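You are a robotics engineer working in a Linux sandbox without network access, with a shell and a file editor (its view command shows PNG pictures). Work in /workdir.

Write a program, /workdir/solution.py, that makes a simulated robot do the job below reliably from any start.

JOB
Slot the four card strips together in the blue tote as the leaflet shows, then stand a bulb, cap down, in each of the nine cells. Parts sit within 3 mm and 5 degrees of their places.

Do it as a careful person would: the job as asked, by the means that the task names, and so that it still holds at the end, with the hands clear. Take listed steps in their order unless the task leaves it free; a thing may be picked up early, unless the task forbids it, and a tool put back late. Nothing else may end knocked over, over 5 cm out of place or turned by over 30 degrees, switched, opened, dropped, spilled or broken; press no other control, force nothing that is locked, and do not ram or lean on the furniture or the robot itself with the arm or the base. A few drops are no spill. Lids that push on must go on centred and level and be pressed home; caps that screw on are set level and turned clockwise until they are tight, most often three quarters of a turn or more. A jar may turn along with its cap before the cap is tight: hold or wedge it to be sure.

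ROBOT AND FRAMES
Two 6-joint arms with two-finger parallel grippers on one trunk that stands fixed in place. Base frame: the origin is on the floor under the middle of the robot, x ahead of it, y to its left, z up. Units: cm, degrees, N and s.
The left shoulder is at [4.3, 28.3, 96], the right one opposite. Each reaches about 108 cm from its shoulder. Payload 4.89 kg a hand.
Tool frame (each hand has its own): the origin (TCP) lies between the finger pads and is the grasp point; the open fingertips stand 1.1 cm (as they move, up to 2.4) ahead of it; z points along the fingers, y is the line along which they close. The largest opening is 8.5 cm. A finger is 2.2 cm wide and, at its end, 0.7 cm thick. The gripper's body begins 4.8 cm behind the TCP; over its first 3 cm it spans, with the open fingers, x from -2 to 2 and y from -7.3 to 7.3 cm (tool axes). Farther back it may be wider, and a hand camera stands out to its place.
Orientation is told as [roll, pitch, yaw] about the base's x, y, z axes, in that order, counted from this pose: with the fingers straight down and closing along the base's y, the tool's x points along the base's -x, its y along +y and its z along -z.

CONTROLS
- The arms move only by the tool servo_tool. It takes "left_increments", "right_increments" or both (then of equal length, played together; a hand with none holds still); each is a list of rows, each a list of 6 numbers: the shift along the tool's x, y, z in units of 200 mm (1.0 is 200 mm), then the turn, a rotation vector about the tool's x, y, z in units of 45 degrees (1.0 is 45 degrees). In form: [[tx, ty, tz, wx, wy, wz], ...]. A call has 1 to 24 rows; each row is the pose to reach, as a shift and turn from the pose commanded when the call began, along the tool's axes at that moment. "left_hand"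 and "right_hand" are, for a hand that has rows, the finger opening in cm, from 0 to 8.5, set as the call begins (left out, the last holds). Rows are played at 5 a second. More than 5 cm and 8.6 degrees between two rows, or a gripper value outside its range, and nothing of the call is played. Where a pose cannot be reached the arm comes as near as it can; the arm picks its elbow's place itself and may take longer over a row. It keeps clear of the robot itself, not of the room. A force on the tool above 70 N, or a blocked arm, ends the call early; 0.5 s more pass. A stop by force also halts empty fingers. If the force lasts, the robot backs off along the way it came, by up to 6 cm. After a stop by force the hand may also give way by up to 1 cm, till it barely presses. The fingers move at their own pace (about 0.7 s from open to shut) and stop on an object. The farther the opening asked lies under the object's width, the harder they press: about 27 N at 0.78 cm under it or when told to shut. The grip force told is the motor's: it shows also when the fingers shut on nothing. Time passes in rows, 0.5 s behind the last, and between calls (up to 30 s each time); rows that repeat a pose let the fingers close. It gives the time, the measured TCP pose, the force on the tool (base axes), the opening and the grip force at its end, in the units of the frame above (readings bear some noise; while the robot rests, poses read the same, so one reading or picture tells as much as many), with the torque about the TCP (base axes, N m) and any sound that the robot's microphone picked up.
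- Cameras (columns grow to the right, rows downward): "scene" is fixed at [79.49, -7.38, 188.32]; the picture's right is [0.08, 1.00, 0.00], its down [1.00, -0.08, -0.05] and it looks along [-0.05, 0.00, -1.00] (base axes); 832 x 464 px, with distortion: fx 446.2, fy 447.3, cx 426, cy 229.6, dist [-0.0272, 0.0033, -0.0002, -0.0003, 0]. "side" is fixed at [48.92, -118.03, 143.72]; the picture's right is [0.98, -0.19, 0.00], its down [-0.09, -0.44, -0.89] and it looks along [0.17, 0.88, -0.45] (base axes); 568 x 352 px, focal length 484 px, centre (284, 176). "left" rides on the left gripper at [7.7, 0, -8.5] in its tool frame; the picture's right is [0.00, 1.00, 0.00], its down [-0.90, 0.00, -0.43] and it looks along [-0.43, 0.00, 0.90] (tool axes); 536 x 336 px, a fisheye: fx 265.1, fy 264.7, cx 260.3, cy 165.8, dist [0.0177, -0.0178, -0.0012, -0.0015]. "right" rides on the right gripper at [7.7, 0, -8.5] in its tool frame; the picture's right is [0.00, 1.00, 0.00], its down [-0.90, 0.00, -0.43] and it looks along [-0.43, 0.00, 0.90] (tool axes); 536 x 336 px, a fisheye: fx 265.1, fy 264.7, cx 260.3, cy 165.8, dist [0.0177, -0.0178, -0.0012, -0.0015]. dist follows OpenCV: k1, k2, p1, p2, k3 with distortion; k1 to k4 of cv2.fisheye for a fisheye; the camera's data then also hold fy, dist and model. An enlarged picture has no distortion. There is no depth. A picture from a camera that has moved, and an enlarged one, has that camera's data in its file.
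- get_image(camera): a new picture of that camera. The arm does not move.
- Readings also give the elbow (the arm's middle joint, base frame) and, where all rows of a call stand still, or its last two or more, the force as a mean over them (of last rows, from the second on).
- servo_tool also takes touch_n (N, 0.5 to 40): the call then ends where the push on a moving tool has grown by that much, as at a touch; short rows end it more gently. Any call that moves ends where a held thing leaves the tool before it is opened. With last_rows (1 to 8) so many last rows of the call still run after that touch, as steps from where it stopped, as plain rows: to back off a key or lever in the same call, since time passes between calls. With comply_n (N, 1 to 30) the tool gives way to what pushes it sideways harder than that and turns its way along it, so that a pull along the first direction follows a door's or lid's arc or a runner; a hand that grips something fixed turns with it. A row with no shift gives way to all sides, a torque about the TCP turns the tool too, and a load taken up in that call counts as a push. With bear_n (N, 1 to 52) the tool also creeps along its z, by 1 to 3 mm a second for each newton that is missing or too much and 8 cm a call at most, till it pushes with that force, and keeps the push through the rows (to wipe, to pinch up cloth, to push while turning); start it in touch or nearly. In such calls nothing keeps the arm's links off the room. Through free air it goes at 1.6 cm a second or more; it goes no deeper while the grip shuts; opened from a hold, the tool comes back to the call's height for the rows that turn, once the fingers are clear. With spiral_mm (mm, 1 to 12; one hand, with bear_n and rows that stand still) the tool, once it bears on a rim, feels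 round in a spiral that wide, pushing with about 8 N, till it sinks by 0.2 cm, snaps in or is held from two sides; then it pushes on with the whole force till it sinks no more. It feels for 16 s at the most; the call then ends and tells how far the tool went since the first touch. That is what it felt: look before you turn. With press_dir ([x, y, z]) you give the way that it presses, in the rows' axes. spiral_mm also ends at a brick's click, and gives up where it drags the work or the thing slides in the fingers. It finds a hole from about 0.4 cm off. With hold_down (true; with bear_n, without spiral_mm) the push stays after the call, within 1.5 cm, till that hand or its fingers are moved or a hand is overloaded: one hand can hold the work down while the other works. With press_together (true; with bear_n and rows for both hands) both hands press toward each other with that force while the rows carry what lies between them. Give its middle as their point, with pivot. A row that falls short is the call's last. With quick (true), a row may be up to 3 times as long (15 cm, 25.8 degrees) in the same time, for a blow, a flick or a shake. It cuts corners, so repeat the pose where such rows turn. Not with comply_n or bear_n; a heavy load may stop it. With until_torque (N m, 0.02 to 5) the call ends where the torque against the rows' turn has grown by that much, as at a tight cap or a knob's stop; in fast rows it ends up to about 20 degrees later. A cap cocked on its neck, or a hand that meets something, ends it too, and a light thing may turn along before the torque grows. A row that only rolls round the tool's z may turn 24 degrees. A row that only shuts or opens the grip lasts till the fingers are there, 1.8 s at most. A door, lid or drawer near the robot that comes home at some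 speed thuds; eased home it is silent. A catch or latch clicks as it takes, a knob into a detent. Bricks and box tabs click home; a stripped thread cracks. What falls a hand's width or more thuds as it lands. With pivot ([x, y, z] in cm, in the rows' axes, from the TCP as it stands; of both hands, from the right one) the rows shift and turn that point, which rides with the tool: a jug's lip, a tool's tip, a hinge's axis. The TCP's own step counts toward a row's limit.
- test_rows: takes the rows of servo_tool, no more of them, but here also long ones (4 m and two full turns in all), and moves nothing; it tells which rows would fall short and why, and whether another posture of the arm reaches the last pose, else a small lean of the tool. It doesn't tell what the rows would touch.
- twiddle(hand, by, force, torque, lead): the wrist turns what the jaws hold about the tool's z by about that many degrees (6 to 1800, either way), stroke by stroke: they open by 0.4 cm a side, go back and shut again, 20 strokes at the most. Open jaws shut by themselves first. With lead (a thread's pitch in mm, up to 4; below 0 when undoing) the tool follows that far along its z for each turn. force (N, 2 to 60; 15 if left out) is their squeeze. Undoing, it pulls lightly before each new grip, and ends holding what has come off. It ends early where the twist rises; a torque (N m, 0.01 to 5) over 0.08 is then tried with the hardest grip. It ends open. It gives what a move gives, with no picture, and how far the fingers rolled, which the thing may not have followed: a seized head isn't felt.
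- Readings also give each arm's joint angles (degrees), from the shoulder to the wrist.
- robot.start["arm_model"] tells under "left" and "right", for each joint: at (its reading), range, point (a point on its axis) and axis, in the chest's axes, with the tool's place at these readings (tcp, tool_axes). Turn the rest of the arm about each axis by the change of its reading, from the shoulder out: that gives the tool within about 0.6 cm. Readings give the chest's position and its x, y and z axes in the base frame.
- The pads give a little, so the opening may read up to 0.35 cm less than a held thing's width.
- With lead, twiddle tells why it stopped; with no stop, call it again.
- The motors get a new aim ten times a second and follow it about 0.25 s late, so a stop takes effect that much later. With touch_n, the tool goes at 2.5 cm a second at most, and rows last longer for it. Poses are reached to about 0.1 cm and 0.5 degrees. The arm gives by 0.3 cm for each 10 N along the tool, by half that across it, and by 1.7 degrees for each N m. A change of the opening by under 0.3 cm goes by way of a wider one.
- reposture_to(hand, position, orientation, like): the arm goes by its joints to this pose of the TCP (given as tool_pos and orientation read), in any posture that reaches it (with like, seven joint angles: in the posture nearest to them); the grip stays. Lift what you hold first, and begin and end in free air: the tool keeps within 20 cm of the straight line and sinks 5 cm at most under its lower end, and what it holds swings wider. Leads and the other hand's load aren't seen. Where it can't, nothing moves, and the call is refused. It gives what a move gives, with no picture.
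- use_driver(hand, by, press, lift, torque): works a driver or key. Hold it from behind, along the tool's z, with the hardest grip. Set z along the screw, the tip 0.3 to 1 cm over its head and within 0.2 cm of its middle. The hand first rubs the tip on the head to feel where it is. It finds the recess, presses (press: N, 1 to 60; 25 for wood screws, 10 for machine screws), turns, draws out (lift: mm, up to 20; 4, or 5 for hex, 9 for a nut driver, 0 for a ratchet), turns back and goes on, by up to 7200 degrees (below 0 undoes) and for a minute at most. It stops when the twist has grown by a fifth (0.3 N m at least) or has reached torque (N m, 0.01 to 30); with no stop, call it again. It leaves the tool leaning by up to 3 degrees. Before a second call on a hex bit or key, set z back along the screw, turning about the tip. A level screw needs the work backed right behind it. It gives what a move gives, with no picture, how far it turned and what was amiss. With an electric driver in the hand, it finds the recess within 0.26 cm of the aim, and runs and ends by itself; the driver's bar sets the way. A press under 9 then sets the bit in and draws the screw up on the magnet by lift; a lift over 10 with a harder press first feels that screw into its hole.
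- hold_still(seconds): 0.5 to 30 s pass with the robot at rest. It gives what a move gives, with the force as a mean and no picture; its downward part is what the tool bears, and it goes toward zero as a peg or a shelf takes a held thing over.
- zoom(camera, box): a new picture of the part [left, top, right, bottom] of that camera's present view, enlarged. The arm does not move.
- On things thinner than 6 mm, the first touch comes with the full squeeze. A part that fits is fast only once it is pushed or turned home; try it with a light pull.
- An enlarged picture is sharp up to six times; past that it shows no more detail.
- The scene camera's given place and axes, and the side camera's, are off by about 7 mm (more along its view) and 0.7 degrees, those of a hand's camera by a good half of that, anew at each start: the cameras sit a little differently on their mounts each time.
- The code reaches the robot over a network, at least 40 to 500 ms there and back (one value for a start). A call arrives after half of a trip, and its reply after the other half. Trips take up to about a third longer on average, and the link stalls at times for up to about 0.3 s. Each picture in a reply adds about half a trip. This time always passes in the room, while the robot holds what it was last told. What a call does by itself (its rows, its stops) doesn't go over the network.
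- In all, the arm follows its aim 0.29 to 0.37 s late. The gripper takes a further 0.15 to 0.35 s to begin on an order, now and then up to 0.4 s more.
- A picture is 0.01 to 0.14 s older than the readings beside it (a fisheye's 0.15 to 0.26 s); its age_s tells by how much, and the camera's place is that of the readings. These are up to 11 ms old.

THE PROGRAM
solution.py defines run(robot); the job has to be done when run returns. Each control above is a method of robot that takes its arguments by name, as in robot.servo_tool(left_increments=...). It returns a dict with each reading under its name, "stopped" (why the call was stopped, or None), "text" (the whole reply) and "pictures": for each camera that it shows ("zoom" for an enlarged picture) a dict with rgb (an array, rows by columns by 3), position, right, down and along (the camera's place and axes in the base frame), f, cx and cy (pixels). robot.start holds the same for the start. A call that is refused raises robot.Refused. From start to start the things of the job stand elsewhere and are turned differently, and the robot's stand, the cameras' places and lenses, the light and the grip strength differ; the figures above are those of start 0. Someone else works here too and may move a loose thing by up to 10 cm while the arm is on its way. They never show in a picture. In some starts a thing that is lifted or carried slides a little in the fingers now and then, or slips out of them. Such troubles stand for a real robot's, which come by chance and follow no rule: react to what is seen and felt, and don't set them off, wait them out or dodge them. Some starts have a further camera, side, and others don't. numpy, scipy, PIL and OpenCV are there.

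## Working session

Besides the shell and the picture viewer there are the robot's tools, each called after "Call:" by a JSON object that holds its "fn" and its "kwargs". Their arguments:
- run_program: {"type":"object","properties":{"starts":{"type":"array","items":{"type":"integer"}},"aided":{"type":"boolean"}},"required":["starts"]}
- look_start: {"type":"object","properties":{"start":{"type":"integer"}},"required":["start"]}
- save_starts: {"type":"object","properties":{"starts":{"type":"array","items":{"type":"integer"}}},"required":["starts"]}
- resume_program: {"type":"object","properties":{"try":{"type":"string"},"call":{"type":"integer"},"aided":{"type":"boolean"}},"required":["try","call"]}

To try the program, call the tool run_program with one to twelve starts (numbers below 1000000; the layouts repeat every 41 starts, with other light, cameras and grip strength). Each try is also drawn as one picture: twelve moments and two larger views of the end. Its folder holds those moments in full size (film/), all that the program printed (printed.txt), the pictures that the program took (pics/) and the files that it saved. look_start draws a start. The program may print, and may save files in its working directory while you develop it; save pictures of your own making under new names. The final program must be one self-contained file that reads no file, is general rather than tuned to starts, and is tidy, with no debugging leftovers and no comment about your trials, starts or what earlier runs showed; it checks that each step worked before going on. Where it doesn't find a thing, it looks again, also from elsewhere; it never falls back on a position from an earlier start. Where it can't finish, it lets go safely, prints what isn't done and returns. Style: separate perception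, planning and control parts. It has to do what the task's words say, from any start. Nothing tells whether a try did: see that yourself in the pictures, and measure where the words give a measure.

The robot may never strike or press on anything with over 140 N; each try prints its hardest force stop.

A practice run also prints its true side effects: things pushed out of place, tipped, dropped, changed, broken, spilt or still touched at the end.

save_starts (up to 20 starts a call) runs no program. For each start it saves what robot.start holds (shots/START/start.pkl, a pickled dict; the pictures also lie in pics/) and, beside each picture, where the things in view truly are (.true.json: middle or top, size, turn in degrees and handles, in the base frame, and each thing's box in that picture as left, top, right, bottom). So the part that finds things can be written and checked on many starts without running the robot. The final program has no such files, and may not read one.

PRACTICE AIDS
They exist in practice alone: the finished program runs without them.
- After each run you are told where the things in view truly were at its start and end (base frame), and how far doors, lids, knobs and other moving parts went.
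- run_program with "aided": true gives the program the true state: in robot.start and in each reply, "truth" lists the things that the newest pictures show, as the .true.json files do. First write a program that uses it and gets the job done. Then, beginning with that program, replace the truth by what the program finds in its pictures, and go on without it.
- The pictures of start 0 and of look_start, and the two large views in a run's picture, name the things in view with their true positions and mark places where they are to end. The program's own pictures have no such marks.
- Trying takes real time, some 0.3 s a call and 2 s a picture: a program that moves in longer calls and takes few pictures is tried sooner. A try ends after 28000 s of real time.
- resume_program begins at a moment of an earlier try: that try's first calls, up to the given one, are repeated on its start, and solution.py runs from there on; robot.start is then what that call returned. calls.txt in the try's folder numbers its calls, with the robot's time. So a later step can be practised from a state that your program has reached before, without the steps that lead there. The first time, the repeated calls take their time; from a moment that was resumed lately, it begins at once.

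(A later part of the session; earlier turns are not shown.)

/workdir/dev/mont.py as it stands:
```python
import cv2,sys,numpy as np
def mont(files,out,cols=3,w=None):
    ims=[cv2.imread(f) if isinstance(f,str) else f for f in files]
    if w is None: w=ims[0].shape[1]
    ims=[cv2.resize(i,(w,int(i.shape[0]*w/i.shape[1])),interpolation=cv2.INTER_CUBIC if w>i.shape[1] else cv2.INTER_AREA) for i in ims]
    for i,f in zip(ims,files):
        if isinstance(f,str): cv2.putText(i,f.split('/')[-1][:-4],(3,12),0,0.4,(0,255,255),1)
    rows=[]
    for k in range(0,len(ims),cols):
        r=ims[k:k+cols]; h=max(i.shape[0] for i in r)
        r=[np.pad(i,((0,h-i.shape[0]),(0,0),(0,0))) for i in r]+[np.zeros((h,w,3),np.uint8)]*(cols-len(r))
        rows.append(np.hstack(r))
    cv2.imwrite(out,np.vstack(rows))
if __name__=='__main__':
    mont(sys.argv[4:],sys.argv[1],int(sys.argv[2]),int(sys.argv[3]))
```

View /workdir/view/a.png

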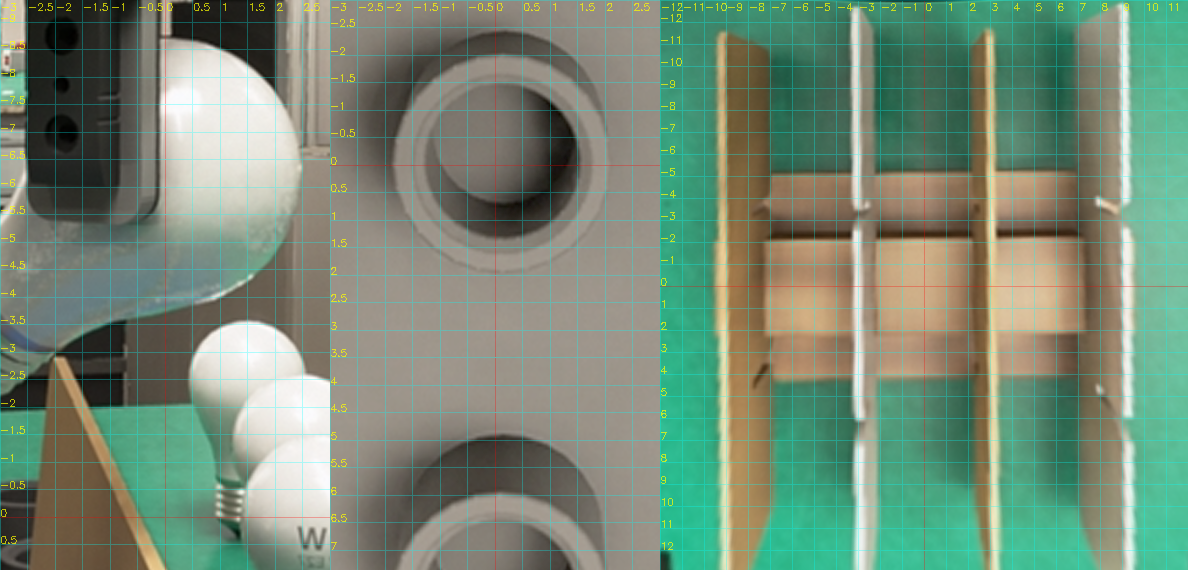

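```bash
mkdir -p /workdir/src; cd /workdir; cat > src/a_geometry.py <<'E'
"""Slot four card strips together in the blue tote, then stand a bulb in each of its nine cells.

The file has five parts: geometry, the models of the things, perception, planning and control,
followed by the job that ties them together. Lengths are in cm, angles in degrees, and poses are
4 x 4 matrices in the robot's base frame.
"""
import copy
import itertools

import cv2
import numpy as np
from scipy import ndimage
from scipy.spatial.transform import Rotation

TABLE = 74.0
HANDS = ('left', 'right')


# ======================================================================================
# Geometry
# ======================================================================================

X, Y, Z = np.eye(3)


def unit(v):
    v = np.asarray(v, float)
    return v / np.maximum(np.linalg.norm(v, axis=-1, keepdims=True), 1e-9)


def frame(rotation, position):
    """The pose, or the stack of poses, with these rotation matrices and positions."""
    rotation, position = np.asarray(rotation, float), np.asarray(position, float)
    pose = np.zeros(np.broadcast_shapes(rotation.shape[:-2], position.shape[:-1]) + (4, 4))
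    pose[..., :3, :3], pose[..., :3, 3], pose[..., 3, 3] = rotation, position, 1
    return pose


def shift(vector):
    return frame(np.eye(3), vector)


def turn(axis, degrees):
    vector = np.asarray(degrees, float)[..., None] * axis
    rotation = Rotation.from_rotvec(vector.reshape(-1, 3), degrees=True).as_matrix()
    return frame(rotation.reshape(vector.shape + (3,)), np.zeros(3))


def twist(step):
    """The pose of six numbers: a shift and a rotation vector."""
    step = np.asarray(step, float)
    return frame(Rotation.from_rotvec(step[..., 3:], degrees=True).as_matrix(), step[..., :3])


def untwist(pose):
    rotation = Rotation.from_matrix(pose[..., :3, :3]).as_rotvec(degrees=True)
    return np.concatenate([pose[..., :3, 3], rotation], -1)


def inverse(pose):
    back = np.swapaxes(pose[..., :3, :3], -1, -2)
    return frame(back, -(back @ pose[..., :3, 3:])[..., 0])


def apply(pose, points):
    """Points (n, 3) of a pose's own frame, in the frame that the pose is told in."""
    return np.asarray(points, float) @ np.swapaxes(pose[..., :3, :3], -1, -2) + pose[..., None, :3, 3]


def place(pose):
    return pose[..., :3, 3]


def standing(x, y, yaw=0.0, z=TABLE):
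    return shift([x, y, z]) @ turn(Z, yaw)


def heading(pose):
    return np.degrees(np.arctan2(pose[1, 0], pose[0, 0]))


def angle(a, b):
    return np.degrees(np.arccos(np.clip(np.sum(unit(a) * unit(b), -1), -1, 1)))


def gap(a, b):
    """The distance between the places of two poses."""
    return np.linalg.norm(place(a) - place(b), axis=-1)


def pointing(direction, position):
    """A pose, or a stack of them, whose z axis points in this direction."""
    z = unit(direction)
    x = unit(np.cross(np.where(np.abs(z[..., 2:]) < 0.9, Z, Y), z))
    return frame(np.stack([x, np.cross(z, x), z], -1), position)


def circle(count):
    angles = np.linspace(0, 2 * np.pi, count, endpoint=False)
    return np.stack([np.cos(angles), np.sin(angles), 0 * angles], -1)


def between(a, b, steps):
    """Poses on the straight way from a to b, without a."""
    return a @ twist(np.outer(np.arange(1, steps + 1) / steps, untwist(inverse(a) @ b)))


class Solids:
    """Boxes (pose, half sizes) and balls (x, y, z, radius) that take up room and block sight."""

    def __init__(self, boxes=(), balls=()):
        self.boxes = list(boxes)
        self.balls = np.reshape(np.asarray(balls, float), (-1, 4))

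    def __add__(self, other):
        return Solids(self.boxes + other.boxes, np.vstack([self.balls, other.balls]))

    def moved(self, pose):
        return Solids([(pose @ at, half) for at, half in self.boxes],
                      np.c_[apply(pose, self.balls[:, :3]), self.balls[:, 3]])

    def distance(self, points, limit=10.0):
        """How far each point lies from the nearest solid (below zero inside), up to a limit."""
        flat = points.reshape(-1, 3)
        nearest = np.full(len(flat), limit)
        low, high = flat.min(0) - limit, flat.max(0) + limit
        for at, half in self.boxes:
            span = np.abs(at[:3, :3]) @ half
            if np.all(place(at) + span > low) and np.all(place(at) - span < high):
                out = np.abs((flat - place(at)) @ at[:3, :3]) - half
                beyond = np.maximum(out, 0)
                depth = np.minimum(np.maximum(np.maximum(out[:, 0], out[:, 1]), out[:, 2]), 0)
                nearest = np.minimum(nearest, np.sqrt(np.einsum('ij,ij->i', beyond, beyond)) + depth)
        for ball in self.balls:
            if np.all(ball[:3] + ball[3] > low) and np.all(ball[:3] - ball[3] < high):
                away = flat - ball[:3]
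                nearest = np.minimum(nearest, np.sqrt(np.einsum('ij,ij->i', away, away)) - ball[3])
        return nearest.reshape(points.shape[:-1])

    def hide(self, points, eye, margin=0.1, skip=0.15):
        """Which points an eye cannot see. What lies within `skip` of a point does not hide it."""
        length = np.linalg.norm(eye - points, axis=1)
        ray = (eye - points) / length[:, None]
        hidden = np.zeros(len(points), bool)
        for at, half in self.boxes:
            start, way = (points - place(at)) @ at[:3, :3], ray @ at[:3, :3]
            way = np.where(np.abs(way) < 1e-9, 1e-9, way)
            first, second = (-half - margin - start) / way, (half + margin - start) / way
            enter, leave = np.minimum(first, second).max(1), np.maximum(first, second).min(1)
            hidden |= (enter < leave) & (enter > skip) & (enter < length)
        if len(self.balls):
            offset = self.balls[None, :, :3] - points[:, None]
            along = np.einsum('ijk,ik->ij', offset, ray)
            aside = np.einsum('ijk,ijk->ij', offset, offset) - along ** 2
            hidden |= np.any((aside < (self.balls[:, 3] + margin) ** 2) & (along > skip)
                             & (along < length[:, None] - 3), axis=1)
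        return hidden


def box(low, high):
    low, high = np.array(low, float), np.array(high, float)
    return shift((low + high) / 2), (high - low) / 2


E
cat > src/b_models.py <<'E'
# ======================================================================================
# Models of the things
#
# Each has a pose, the solids that it takes up, and an outline: points on the edges that an
# eye sees, their outward normals, and the mix of red, green and blue that falls off there.
# ======================================================================================

REDNESS = np.array([1.0, 0.0, 0.0])
BLUENESS = np.array([0.0, -1.0, 1.0])
BRIGHT_BLUE = np.array([0.0, 0.0, 1.0])
NOT_GREEN = np.array([1.0, -1.0, 0.0])


def edge(start, end, outward, eye, colour, spacing=0.6):
    """The outline of one straight edge, as rows of point, normal and colour."""
    start, end = np.asarray(start, float), np.asarray(end, float)
    count = max(1, round(np.linalg.norm(end - start) / spacing))
    points = start + np.outer((np.arange(count) + 0.5) / count, end - start)
    normals = unit(np.cross(end - start, points - eye))
    normals *= np.sign(normals @ outward)[:, None]
    return np.c_[points, normals, np.tile(colour, (count, 1))]


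def ring(centre, radius, sign, eye, colour):
    """The outline of a level ring's outer (+1) or inner (-1) edge, where its wall is in sight."""
    out = circle(20)
    points = centre + radius * out
    normals = unit(np.cross(np.cross(Z, out), points - eye))
    normals *= np.sign(sign * np.sum(normals * out, 1))[:, None]
    rows = np.c_[points, normals, np.tile(colour, (len(out), 1))]
    return rows[np.sum(sign * out * unit(eye - points), 1) > 0.02]


class Thing:
    def __init__(self, pose):
        self.pose = pose

    def at(self, pose):
        """The same thing in another pose."""
        other = copy.copy(self)
        other.pose = pose
        return other

    def solids(self):
        return self.shape().moved(self.pose)


class Tray(Thing):
    """A tray with three by three sockets for bulbs. Its origin is the middle of its underside."""
    CELLS = list(itertools.product((-1, 0, 1), repeat=2))

    def socket(self, cell, height):
        return np.array([cell[0] * self.PITCH[0], cell[1] * self.PITCH[1], height])

    def seat(self, cell):
        """The pose of a bulb that stands in a cell's socket."""
        return self.pose @ shift(self.socket(cell, self.FLOOR + Bulb.FOOT))

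    def sides(self):
        """For each side: its outward direction and distance, its own direction and half length."""
        return [(sign * out, self.HALF[k], along, self.HALF[1 - k])
                for k, (out, along) in enumerate([(X, Y), (Y, X)]) for sign in (1, -1)]

    def socket_outlines(self, eye, colour):
        return [ring(self.socket(cell, self.SOCKET_TOP), radius, sign, eye, colour)
                for cell in self.CELLS for radius, sign in zip(self.SOCKET_RADII, (-1, 1))]

    def socket_boxes(self):
        corner = np.array([self.SOCKET_RADII[1], self.SOCKET_RADII[1], 0]) * 0.93
        return [box(self.socket(cell, 0) - corner, self.socket(cell, self.SOCKET_TOP) + corner)
                for cell in self.CELLS]


class Tote(Tray):
    HALF, HEIGHT, WALL, FLOOR = (12.4, 11.5), 5.6, 0.37, 0.4
    PITCH, SOCKET_TOP, SOCKET_RADII = (8.0, 7.4), 2.62, (1.385, 1.74)

    def walls(self):
        boxes = []
        for out, distance, along, half in self.sides():
            middle = out * (distance - self.WALL / 2) + Z * self.HEIGHT / 2
            boxes.append((shift(middle), np.abs(out) * self.WALL / 2 + along * half + Z * self.HEIGHT / 2))
        return boxes

    def shape(self):
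        floor = box([-self.HALF[0], -self.HALF[1], 0], [*self.HALF, self.FLOOR])
        return Solids(self.walls() + [floor] + self.socket_boxes())

    def outline(self, eye, coarse):
        rows = []
        for out, distance, along, half in self.sides():
            ends = np.outer([-1, 1], along) * (half - 0.7) + out * distance
            top = ends + Z * self.HEIGHT
            if eye @ out < distance:
                rows.append(edge(*top, out + Z, eye, BLUENESS))
                if not coarse and eye @ out < distance - 2:
                    rows.append(edge(*(top - out * self.WALL), -out, eye, BRIGHT_BLUE))
            else:
                rows.append(edge(*ends, out - Z, eye, BLUENESS, 0.6 if coarse else 2.0))
                if not coarse and eye @ out > distance + 2:
                    rows.append(edge(*top, out, eye, BRIGHT_BLUE))
        if not coarse:
            rings = np.vstack(self.socket_outlines(eye, BRIGHT_BLUE))
            rows.append(rings[~Solids(self.walls()).hide(rings[:, :3], eye)])
        return np.vstack(rows)

    def groove(self, colour, side):
        """The pose of a strip that is home in one of the two pairs of grooves for its colour."""
        height = self.FLOOR + Strip.HEIGHT / 2
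        if colour == 'white':
            return self.pose @ shift([0, side * self.PITCH[1] / 2, height])
        return self.pose @ shift([side * self.PITCH[0] / 2, 0, height]) @ turn(Z, 90)


class Carrier(Tray):
    HALF, FLOOR = (10.8, 10.8), 0.6
    PITCH, SOCKET_TOP, SOCKET_RADII = (8.0, 8.0), 2.8, (1.42, 1.97)

    def shape(self):
        return Solids([box([-self.HALF[0], -self.HALF[1], 0], [*self.HALF, self.FLOOR])] + self.socket_boxes())

    def outline(self, eye, coarse):
        rows = []
        for out, distance, along, half in self.sides():
            ends = np.outer([-1, 1], along) * (half - 0.5) + out * distance
            far = eye @ out < distance
            rows.append(edge(*(ends + Z * self.FLOOR * far), out + (Z if far else -Z), eye, NOT_GREEN,
                             0.6 if coarse else 1.5))
        return np.vstack(rows if coarse else rows + self.socket_outlines(eye, REDNESS))


class Strip(Thing):
    """A card strip, x along it and z up as it stands in the tote: a white one has its two slots
    in the top edge, a brown one in the bottom edge."""
    HEIGHT, THICK, SLOT_DEPTH, SLOT_WIDTH = 6.6, 0.3, 3.4, 0.42
    KINDS = {'white': (23.8, 4.0, 1), 'brown': (22.0, 3.7, -1)}

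    def __init__(self, colour, pose):
        super().__init__(pose)
        self.colour = colour
        self.length, self.slot, self.slot_side = self.KINDS[colour]
        self.half = np.array([self.length, self.THICK, self.HEIGHT]) / 2

    def shape(self):
        return Solids([box(-self.half, self.half)])

    def balls(self):
        xs = np.linspace(0.3 - self.half[0], self.half[0] - 0.3, 17)
        return np.array([[x, 0, z, 0.3] for x in xs for z in (-3.0, -1.5, 0, 1.5, 3.0)])

    def borders(self, coarse):
        """The straight pieces of the cut border, as start, end and outward direction."""
        x, z, up = self.half[0] - 0.2, self.half[2], self.slot_side * Z
        pieces = [(-x * X - z * up, x * X - z * up, -up)]
        pieces += [(s * self.half[0] * X - (z - 0.3) * Z, s * self.half[0] * X + (z - 0.3) * Z, s * X)
                   for s in (-1, 1)]
        stops = [-x, -self.slot - 0.6, -self.slot + 0.6, self.slot - 0.6, self.slot + 0.6, x]
        pieces += [(a * X + z * up, b * X + z * up, up) for a, b in zip(stops[::2], stops[1::2])]
        if not coarse:
            for middle, s in itertools.product((-self.slot, self.slot), (-1, 1)):
                wall = (middle + s * self.SLOT_WIDTH / 2) * X
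                pieces.append((wall + (z - self.SLOT_DEPTH + 0.5) * up, wall + (z - 0.9) * up, -s * X))
        return pieces

    def outline(self, eye, coarse):
        face = Y * np.sign(eye[1])
        near = face * self.half[1]
        edge_on = abs(eye[1]) < 0.04 * np.linalg.norm(eye)
        rows = []
        for start, end, out in self.borders(coarse):
            spacing = 0.35 if out[0] else 0.7
            in_slot = out[0] and abs(start[0]) < self.half[0]
            sight = eye - (start + end) / 2
            if in_slot and abs(sight[0]) > 0.6 * abs(sight[1]):
                continue
            if sight @ out > 0:
                rows.append(edge(start - near, end - near, out - face, eye, REDNESS, spacing))
                if edge_on or (out[2] > 0 and not coarse and sight @ out > abs(sight[1])):
                    rows.append(edge(start + near, end + near, face - out * 0.1, eye, REDNESS, spacing))
            elif not edge_on:
                rows.append(edge(start + near, end + near, out + face, eye, REDNESS, spacing))
        return np.vstack(rows)


class Bulb(Thing):
    """A bulb. Its origin is the middle of the globe, and z points away from the cap."""
    RADIUS, FOOT = 2.43, 6.37
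    PROFILE = np.array([(2.27, -0.87), (1.95, -1.6), (1.62, -2.4), (1.40, -3.2), (1.30, -3.9), (1.30, -5.45),
                        (1.27, -5.6), (1.15, -5.75), (0.9, -5.85)])

    def balls(self):
        return np.array([[0, 0, 0, self.RADIUS], [0, 0, -2.0, 1.7], [0, 0, -3.6, 1.36], [0, 0, -5.05, 1.34]])

    def shape(self):
        return Solids(balls=self.balls())

    def lean(self):
        return angle(self.pose[:3, 2], Z)

    def globe_outline(self, eye, count=48):
        distance = np.linalg.norm(eye)
        sine = self.RADIUS / distance
        toward = pointing(eye, np.zeros(3))
        normals = apply(toward, circle(count) * np.sqrt(1 - sine ** 2) + sine * Z)
        return np.c_[normals * self.RADIUS, normals, np.tile(REDNESS, (count, 1))]

    def stem_outline(self, eye):
        lengths = np.r_[0, np.cumsum(np.linalg.norm(np.diff(self.PROFILE, axis=0), axis=1))]
        along = np.r_[np.arange(0, lengths[-4], 0.25), np.arange(lengths[-4], lengths[-1], 0.035)]
        radius, height = (np.interp(along, lengths, column) for column in self.PROFILE.T)
        slope = ndimage.gaussian_filter1d(np.gradient(np.c_[radius, height], along, axis=0), 1.5, axis=0)
        out, up = unit(slope[:, ::-1] * [-1, 1]).T
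        aside = max(np.hypot(eye[0], eye[1]), 1e-6)
        cosine = (out * radius + up * (height - eye[2])) / np.maximum(out * aside, 1e-6)
        rows = []
        for sign in (1, -1):
            bearing = np.arctan2(eye[1], eye[0]) + sign * np.arccos(np.clip(cosine, -1, 1))
            way = np.c_[np.cos(bearing), np.sin(bearing)]
            rows.append(np.c_[way * radius[:, None], height, way * out[:, None], up,
                              np.tile(REDNESS, (len(way), 1))][np.abs(cosine) < 1])
        rows = np.vstack(rows)
        return rows[~Solids(balls=self.balls()[:2]).hide(rows[:, :3], eye, margin=0.08, skip=1.0)]

    def outline(self, eye, coarse):
        globe = self.globe_outline(eye)
        return np.vstack([globe[globe[:, 2] > self.PROFILE[0, 1]], self.stem_outline(eye)])


class Holder(Thing):
    """The wooden stand of the strips, x along the strips."""
    PITCH, FLOOR = 5.0, 0.8

    def shape(self):
        return Solids([box([-5, -9.5, 0], [5, 9.5, self.FLOOR]), box([-2.2, -9.5, 0], [2.2, 9.5, 2.6])])


class Leaflet(Thing):
    """The leaning leaflet. Its origin is the middle of its lower edge, and x points behind it."""
    WIDTH, HEIGHT, LEAN = 42.0, 29.7, 26.0

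    def shape(self):
        sheet, half = box([0, -self.WIDTH / 2, 0], [1, self.WIDTH / 2, self.HEIGHT])
        return Solids([(turn(Y, self.LEAN) @ sheet, half),
                       box([9, -self.WIDTH / 2, 0], [19, self.WIDTH / 2, 18])])

    def outline(self, eye, coarse):
        up, side = turn(Y, self.LEAN)[:3, 2] * self.HEIGHT, Y * self.WIDTH / 2
        return np.vstack([edge(-side, side, -X - Z, eye, REDNESS, 1.5), edge(up - side, up + side, up, eye, REDNESS, 1.5),
                          edge(side, side + up, Y, eye, REDNESS, 1.5), edge(-side, up - side, -Y, eye, REDNESS, 1.5)])


E
cat > src/c_views.py <<'E'
# ======================================================================================
# Perception: pictures, and fitting outlines to them
# ======================================================================================

class View:
    """A picture with its camera. `mount` is the camera's correction, shared by all its pictures."""

    def __init__(self, picture, mount):
        self.rgb = cv2.GaussianBlur(np.asarray(picture['rgb'], np.float32) / 255, (0, 0), 0.6)
        self.size = np.array(self.rgb.shape[1::-1])
        u, _, vt = np.linalg.svd(np.c_[picture['right'], picture['down'], picture['along']])
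        self.given = frame(u @ vt, picture['position'])
        self.mount = mount
        self.focal = np.array([picture['f'], picture.get('fy') or picture['f']])
        self.centre = np.array([picture['cx'], picture['cy']]) - 0.5
        self.distortion = picture.get('dist')
        self.fisheye = picture.get('model') == 'fisheye'
        self.blockers = Solids()

    @property
    def pose(self):
        return self.given @ twist(self.mount)

    def project(self, points):
        pose = self.pose
        x, y, z = np.moveaxis((np.asarray(points, float) - place(pose)) @ pose[:3, :3], -1, 0)
        k = self.distortion
        if self.fisheye:
            radius = np.maximum(np.hypot(x, y), 1e-9)
            theta = np.arctan2(radius, z)
            t = np.minimum(theta, 1.4) ** 2
            scale = theta * (1 + t * (k[0] + t * (k[1] + t * (k[2] + t * k[3])))) / radius
            u, v = x * scale, y * scale
        else:
            u, v = x / np.maximum(z, 1e-3), y / np.maximum(z, 1e-3)
            if k is not None:
                t = np.minimum(u * u + v * v, 4)
                scale = 1 + t * (k[0] + t * (k[1] + t * k[4]))
                u, v = (u * scale + 2 * k[2] * u * v + k[3] * (t + 2 * u * u),
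                        v * scale + k[2] * (t + 2 * v * v) + 2 * k[3] * u * v)
        return np.stack([u, v], -1) * self.focal + self.centre

    def shows(self, points):
        """Which points fall within the picture."""
        pixels = self.project(points)
        inside = np.all((pixels > 2) & (pixels < self.size - 3), axis=-1)
        if self.fisheye:
            inside &= np.linalg.norm(pixels - self.centre, axis=-1) < 1.03 * self.focal[0]
        return inside

    def colours(self, points):
        pixels = self.project(points).astype(np.float32)
        flat = pixels.reshape(-1, 2)
        rows = np.pad(flat, ((0, -len(flat) % 1024), (0, 0))).reshape(-1, 1024, 2)
        found = cv2.remap(self.rgb, rows, None, cv2.INTER_LINEAR, borderMode=cv2.BORDER_REPLICATE)
        return found.reshape(-1, 3)[:len(flat)].reshape(pixels.shape[:-1] + (3,))

    def pixel(self, points):
        """The size of a pixel at these points."""
        return np.linalg.norm(points - place(self.pose), axis=-1) / self.focal[0]


def is_blue(rgb):
    return np.clip((rgb[..., 2] - rgb[..., :2].max(-1)) / (rgb[..., 2] + 0.05) / 0.1 - 1.2, 0, 1)


def is_green(rgb):
    return np.clip((rgb[..., 1] - rgb[..., 0]) / (rgb[..., 1] + 0.03) / 0.12 - 1.2, 0, 1) * (1 - is_blue(rgb))


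def is_plain(rgb):
    """Neither the table's green nor the tote's blue."""
    return 1 - is_green(rgb) - is_blue(rgb)


def warmth(rgb):
    return (rgb[..., 0] - rgb[..., 2]) / (rgb[..., 0] + 0.03)


def visible_outline(thing, view, blockers, coarse):
    eye = place(view.pose)
    rows = thing.outline(apply(inverse(thing.pose), [eye])[0], coarse)
    points, normals = apply(thing.pose, rows[:, :3]), rows[:, 3:6] @ thing.pose[:3, :3].T
    seen = view.shows(points) & ~(view.blockers + blockers).hide(points, eye)
    return points[seen], normals[seen], rows[seen, 6:]


def find_edges(view, points, normals, colours, reach):
    """How far along each normal the colour falls off most steeply (nan where it does not)."""
    pixel = view.pixel(points)
    step = np.maximum(reach / 12, 0.3 * pixel)
    ticks = np.arange(-17, 18)
    samples = points[:, None] + (step[:, None] * ticks)[..., None] * normals[:, None]
    profile = np.einsum('ijk,ik->ij', view.colours(samples), colours)
    fall = -5 * ndimage.gaussian_filter1d(profile, 1.6, axis=1, order=1, mode='nearest')
    peaks = (fall >= np.roll(fall, 1, 1)) & (fall >= np.roll(fall, -1, 1)) & (np.abs(ticks) < 14)
    best = np.argmax(fall * peaks * np.exp(-0.5 * (ticks / 10) ** 2), axis=1).clip(1, len(ticks) - 2)
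    before, top, after = (fall[np.arange(len(best)), best + k] for k in (-1, 0, 1))
    finer = np.clip(0.5 * (before - after) / np.minimum(before - 2 * top + after, -1e-6), -1, 1)
    return np.where((top > 0.025) & (top >= before) & (top >= after), (ticks[best] + finer) * step, np.nan)


def fit(thing, views, spread, reaches, blockers=None, mounts=(), mount_spread=None):
    """Move a thing so that its outline meets the edges in the views.

    `spread` tells how far the pose may be off, along and about the thing's own axes; `reaches` tells
    how far edges are sought in each round. The camera corrections in `mounts` are refined as well.
    Returns the share of the visible outline that lies on an edge in the end."""
    blockers = blockers or Solids()
    origin, start = thing.pose, [mount.copy() for mount in mounts]
    prior = 1 / np.maximum(np.concatenate([spread] + [mount_spread] * len(mounts)), 1e-4) ** 2

    def slopes(pose, points, normals):
        lever = np.cross(points - place(pose), normals) @ pose[:3, :3]
        return np.c_[normals @ pose[:3, :3], np.radians(lever)]

    support = 0.0
    for reach in reaches:
        rows, offsets, pixels = [], [], []
        for view in views:
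            points, normals, colours = visible_outline(thing, view, blockers, reach > 0.45)
            if len(points):
                rows.append(np.hstack([slopes(thing.pose, points, normals)] + [
                    -slopes(view.pose, points, normals) * (view.mount is mount) for mount in mounts]))
                offsets.append(find_edges(view, points, normals, colours, reach))
                pixels.append(view.pixel(points))
        if not rows:
            return 0.0
        rows, offsets, pixels = np.vstack(rows), np.concatenate(offsets), np.concatenate(pixels)
        found = ~np.isnan(offsets)
        if found.sum() < 8:
            return 0.0
        rows, offsets, pixels = rows[found], offsets[found], pixels[found]
        noise = np.maximum(0.7 * pixels + 0.01, reach / 6)
        gone = np.concatenate([untwist(inverse(origin) @ thing.pose)] + [m - s for m, s in zip(mounts, start)])
        step = np.zeros(len(gone))
        for slack in (4, 3, 2, 1.5, 1, 1):
            weights = 1 / (1 + ((offsets - rows @ step) / (slack * noise)) ** 2) ** 2 / (2 * noise) ** 2
            step = np.linalg.solve(rows.T * weights @ rows + np.diag(prior), rows.T * weights @ offsets - prior * gone)
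        thing.pose = thing.pose @ twist(step[:6])
        for k, mount in enumerate(mounts):
            mount += step[6 * k + 6:6 * k + 12]
        support = np.sum(np.abs(offsets - rows @ step) < pixels + 0.04) / len(found)
    return support


E
cat > dev/lib.py <<'E'
"""Load the source parts into one namespace, plus helpers for looking at data."""
import glob,pickle,json,sys,time
for _f in sorted(glob.glob('/workdir/src/*.py')): exec(compile(open(_f).read(),_f,'exec'))
sys.path.insert(0,'/workdir/dev'); sys.path.insert(0,'/workdir')
from mont import mont
np.set_printoptions(precision=2,suppress=True,linewidth=170)
def start(s): return pickle.load(open(f'/workdir/shots/{s}/start.pkl','rb'))
def truth(s):
    out=[]
    for f in glob.glob(f'/workdir/shots/{s}/pics/*.true.json'):
        for t in json.load(open(f))['things']:
            if not any(o['name']==t['name'] and o['centre']==t['centre'] for o in out): out.append(t)
    return out
def draw(view,things,k=2,blockers=None,crop=True,coarse=False,pad=25):
    im=cv2.resize((view.rgb[...,::-1]*255).clip(0,255).astype(np.uint8),None,fx=k,fy=k,interpolation=cv2.INTER_CUBIC); U=[]
    for t in things:
        if not hasattr(t,'outline'): continue
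        p,n,c=visible_outline(t,view,blockers or Solids(),coarse)
        for u in (view.project(p)+.5)*k-.5: cv2.circle(im,tuple((u*8).round().astype(int)),8,(0,0,255),-1,cv2.LINE_AA,3); U.append(u)
    if crop and U:
        a=np.maximum(np.min(U,0)-pad*k,0).astype(int); b=(np.max(U,0)+pad*k).astype(int); im=im[a[1]:b[1],a[0]:b[0]].copy()
    return im
E
python3 - <<'E'
import sys; sys.path.insert(0,'dev')
from lib import *
M={h:np.zeros(6) for h in HANDS}; V={}
for h in HANDS:
    V[h]=[View(pickle.load(open(f,'rb'))[0],M[h]) for f in sorted(glob.glob(f'runs/005_start0/tote_{h}_?.pkl'))]
    t=Tote(standing(79.7,2,3)); t0=time.time()
    s=fit(t,V[h],[2,2,0,0,0,5],[2,1,.5,.3,.2,.1,.1],mounts=[M[h]],mount_spread=[.4]*6)
    print(h,s,place(t.pose),heading(t.pose),M[h],time.time()-t0)
for h in HANDS: M[h][:]=0
t=Tote(standing(79.7,2,3))
s=fit(t,V['left']+V['right'],[2,2,0,0,0,5],[2,1,.5,.3,.2,.1,.1],mounts=list(M.values()),mount_spread=[.4]*6)
print(s,place(t.pose),heading(t.pose),M)
for v in V['left']+V['right']:
    u=t.at(t.pose); s=fit(u,[v],[1,1,0,0,0,2],[.2,.1]); print(round(s,2),untwist(inverse(t.pose)@u.pose)[[0,1,5]],end=' ')
E
```

```text
left 0.9126830616192319 [78.69  1.26 74.  ] -0.0008516902336732111 [-0.13 -0.23 -0.45 -0.07 -0.1  -0.44] 0.9002366065979004
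right 0.9176829268292683 [78.75  1.28 74.  ] -0.09992473820548628 [ 0.66 -0.06 -0.   -0.13  0.37  0.46] 0.7388763427734375
0.9138074156059768 [78.72  1.27 74.  ] -0.16237278850459094 {'left': array([-0.11, -0.21, -0.44, -0.04, -0.15, -0.29]), 'right': array([ 0.68, -0.09, -0.  , -0.19,  0.33,  0.5 ])}
0.89 [-0.04 -0.03  0.  ] 0.93 [-0.04 -0.02  0.05] 0.91 [-0.04 -0.02 -0.01] 0.9 [-0.01 -0.02 -0.03] 0.88 [-0.01  0.03  0.01] 0.94 [-0.01  0.   -0.03] 0.96 [-0.03  0.01  0.06] 0.89 [-0.03  0.01  0.04] 0.9 [ 0.09 -0.    0.  ] 0.93 [ 0.03  0.01 -0.03] 0.94 [ 0.05 -0.01 -0.01] 0.89 [0.03 0.01 0.02] 0.9 [0.01 0.03 0.02] 0.93 [0.02 0.01 0.02] 0.97 [ 0.    0.02 -0.02] 0.89 [-0.   -0.    0.02] 
```

```bash
cd /workdir && ls -la . src dev && wc -l src/*.py dev/*.py
```

```text
.:
total 52
drwxr-xr-x  9 agent agent 4096 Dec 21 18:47 .
drwxr-xr-x 22 root  root  4096 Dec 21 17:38 ..
drwxr-xr-x  2 agent agent 4096 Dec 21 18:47 dev
drwxr-xr-x  2 agent agent 4096 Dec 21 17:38 pics
drwxr-xr-x 11 agent agent 4096 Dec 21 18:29 runs
drwxr-xr-x 62 agent agent 4096 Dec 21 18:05 shots
-rw-r--r--  1 agent agent 6602 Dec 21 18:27 solution.py
drwxr-xr-x  2 agent agent 4096 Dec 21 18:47 src
drwxr-xr-x  3 agent agent 4096 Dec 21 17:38 start0
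-rw-r--r--  1 agent agent 1097 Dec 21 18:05 summ.py
drwxr-xr-x  2 agent agent 4096 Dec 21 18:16 view

dev:
total 40
drwxr-xr-x 2 agent agent 4096 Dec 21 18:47 .
drwxr-xr-x 9 agent agent 4096 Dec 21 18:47 ..
-rw-r--r-- 1 agent agent 2164 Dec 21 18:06 base.py
-rw-r--r-- 1 agent agent  943 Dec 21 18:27 bot2.py
-rw-r--r-- 1 agent agent 3564 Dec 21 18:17 fit0.py
-rw-r--r-- 1 agent agent 1657 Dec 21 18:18 fit1.py
-rw-r--r-- 1 agent agent  944 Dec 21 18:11 kin.py
-rw-r--r-- 1 agent agent 1303 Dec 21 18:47 lib.py
-rw-r--r-- 1 agent agent  801 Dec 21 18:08 mont.py
-rw-r--r-- 1 agent agent 1053 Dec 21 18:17 rect.py

src:
total 36
drwxr-xr-x 2 agent agent  4096 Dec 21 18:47 .
drwxr-xr-x 9 agent agent  4096 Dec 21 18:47 ..
-rw-r--r-- 1 agent agent  6175 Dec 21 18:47 a_geometry.py
-rw-r--r-- 1 agent agent 11495 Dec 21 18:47 b_models.py
-rw-r--r-- 1 agent agent  7092 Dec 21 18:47 c_views.py
  164 src/a_geometry.py
  251 src/b_models.py
  146 src/c_views.py
   44 dev/base.py
   18 dev/bot2.py
   72 dev/fit0.py
   30 dev/fit1.py
   20 dev/kin.py
   22 dev/lib.py
   15 dev/mont.py
   18 dev/rect.py
  800 total
```

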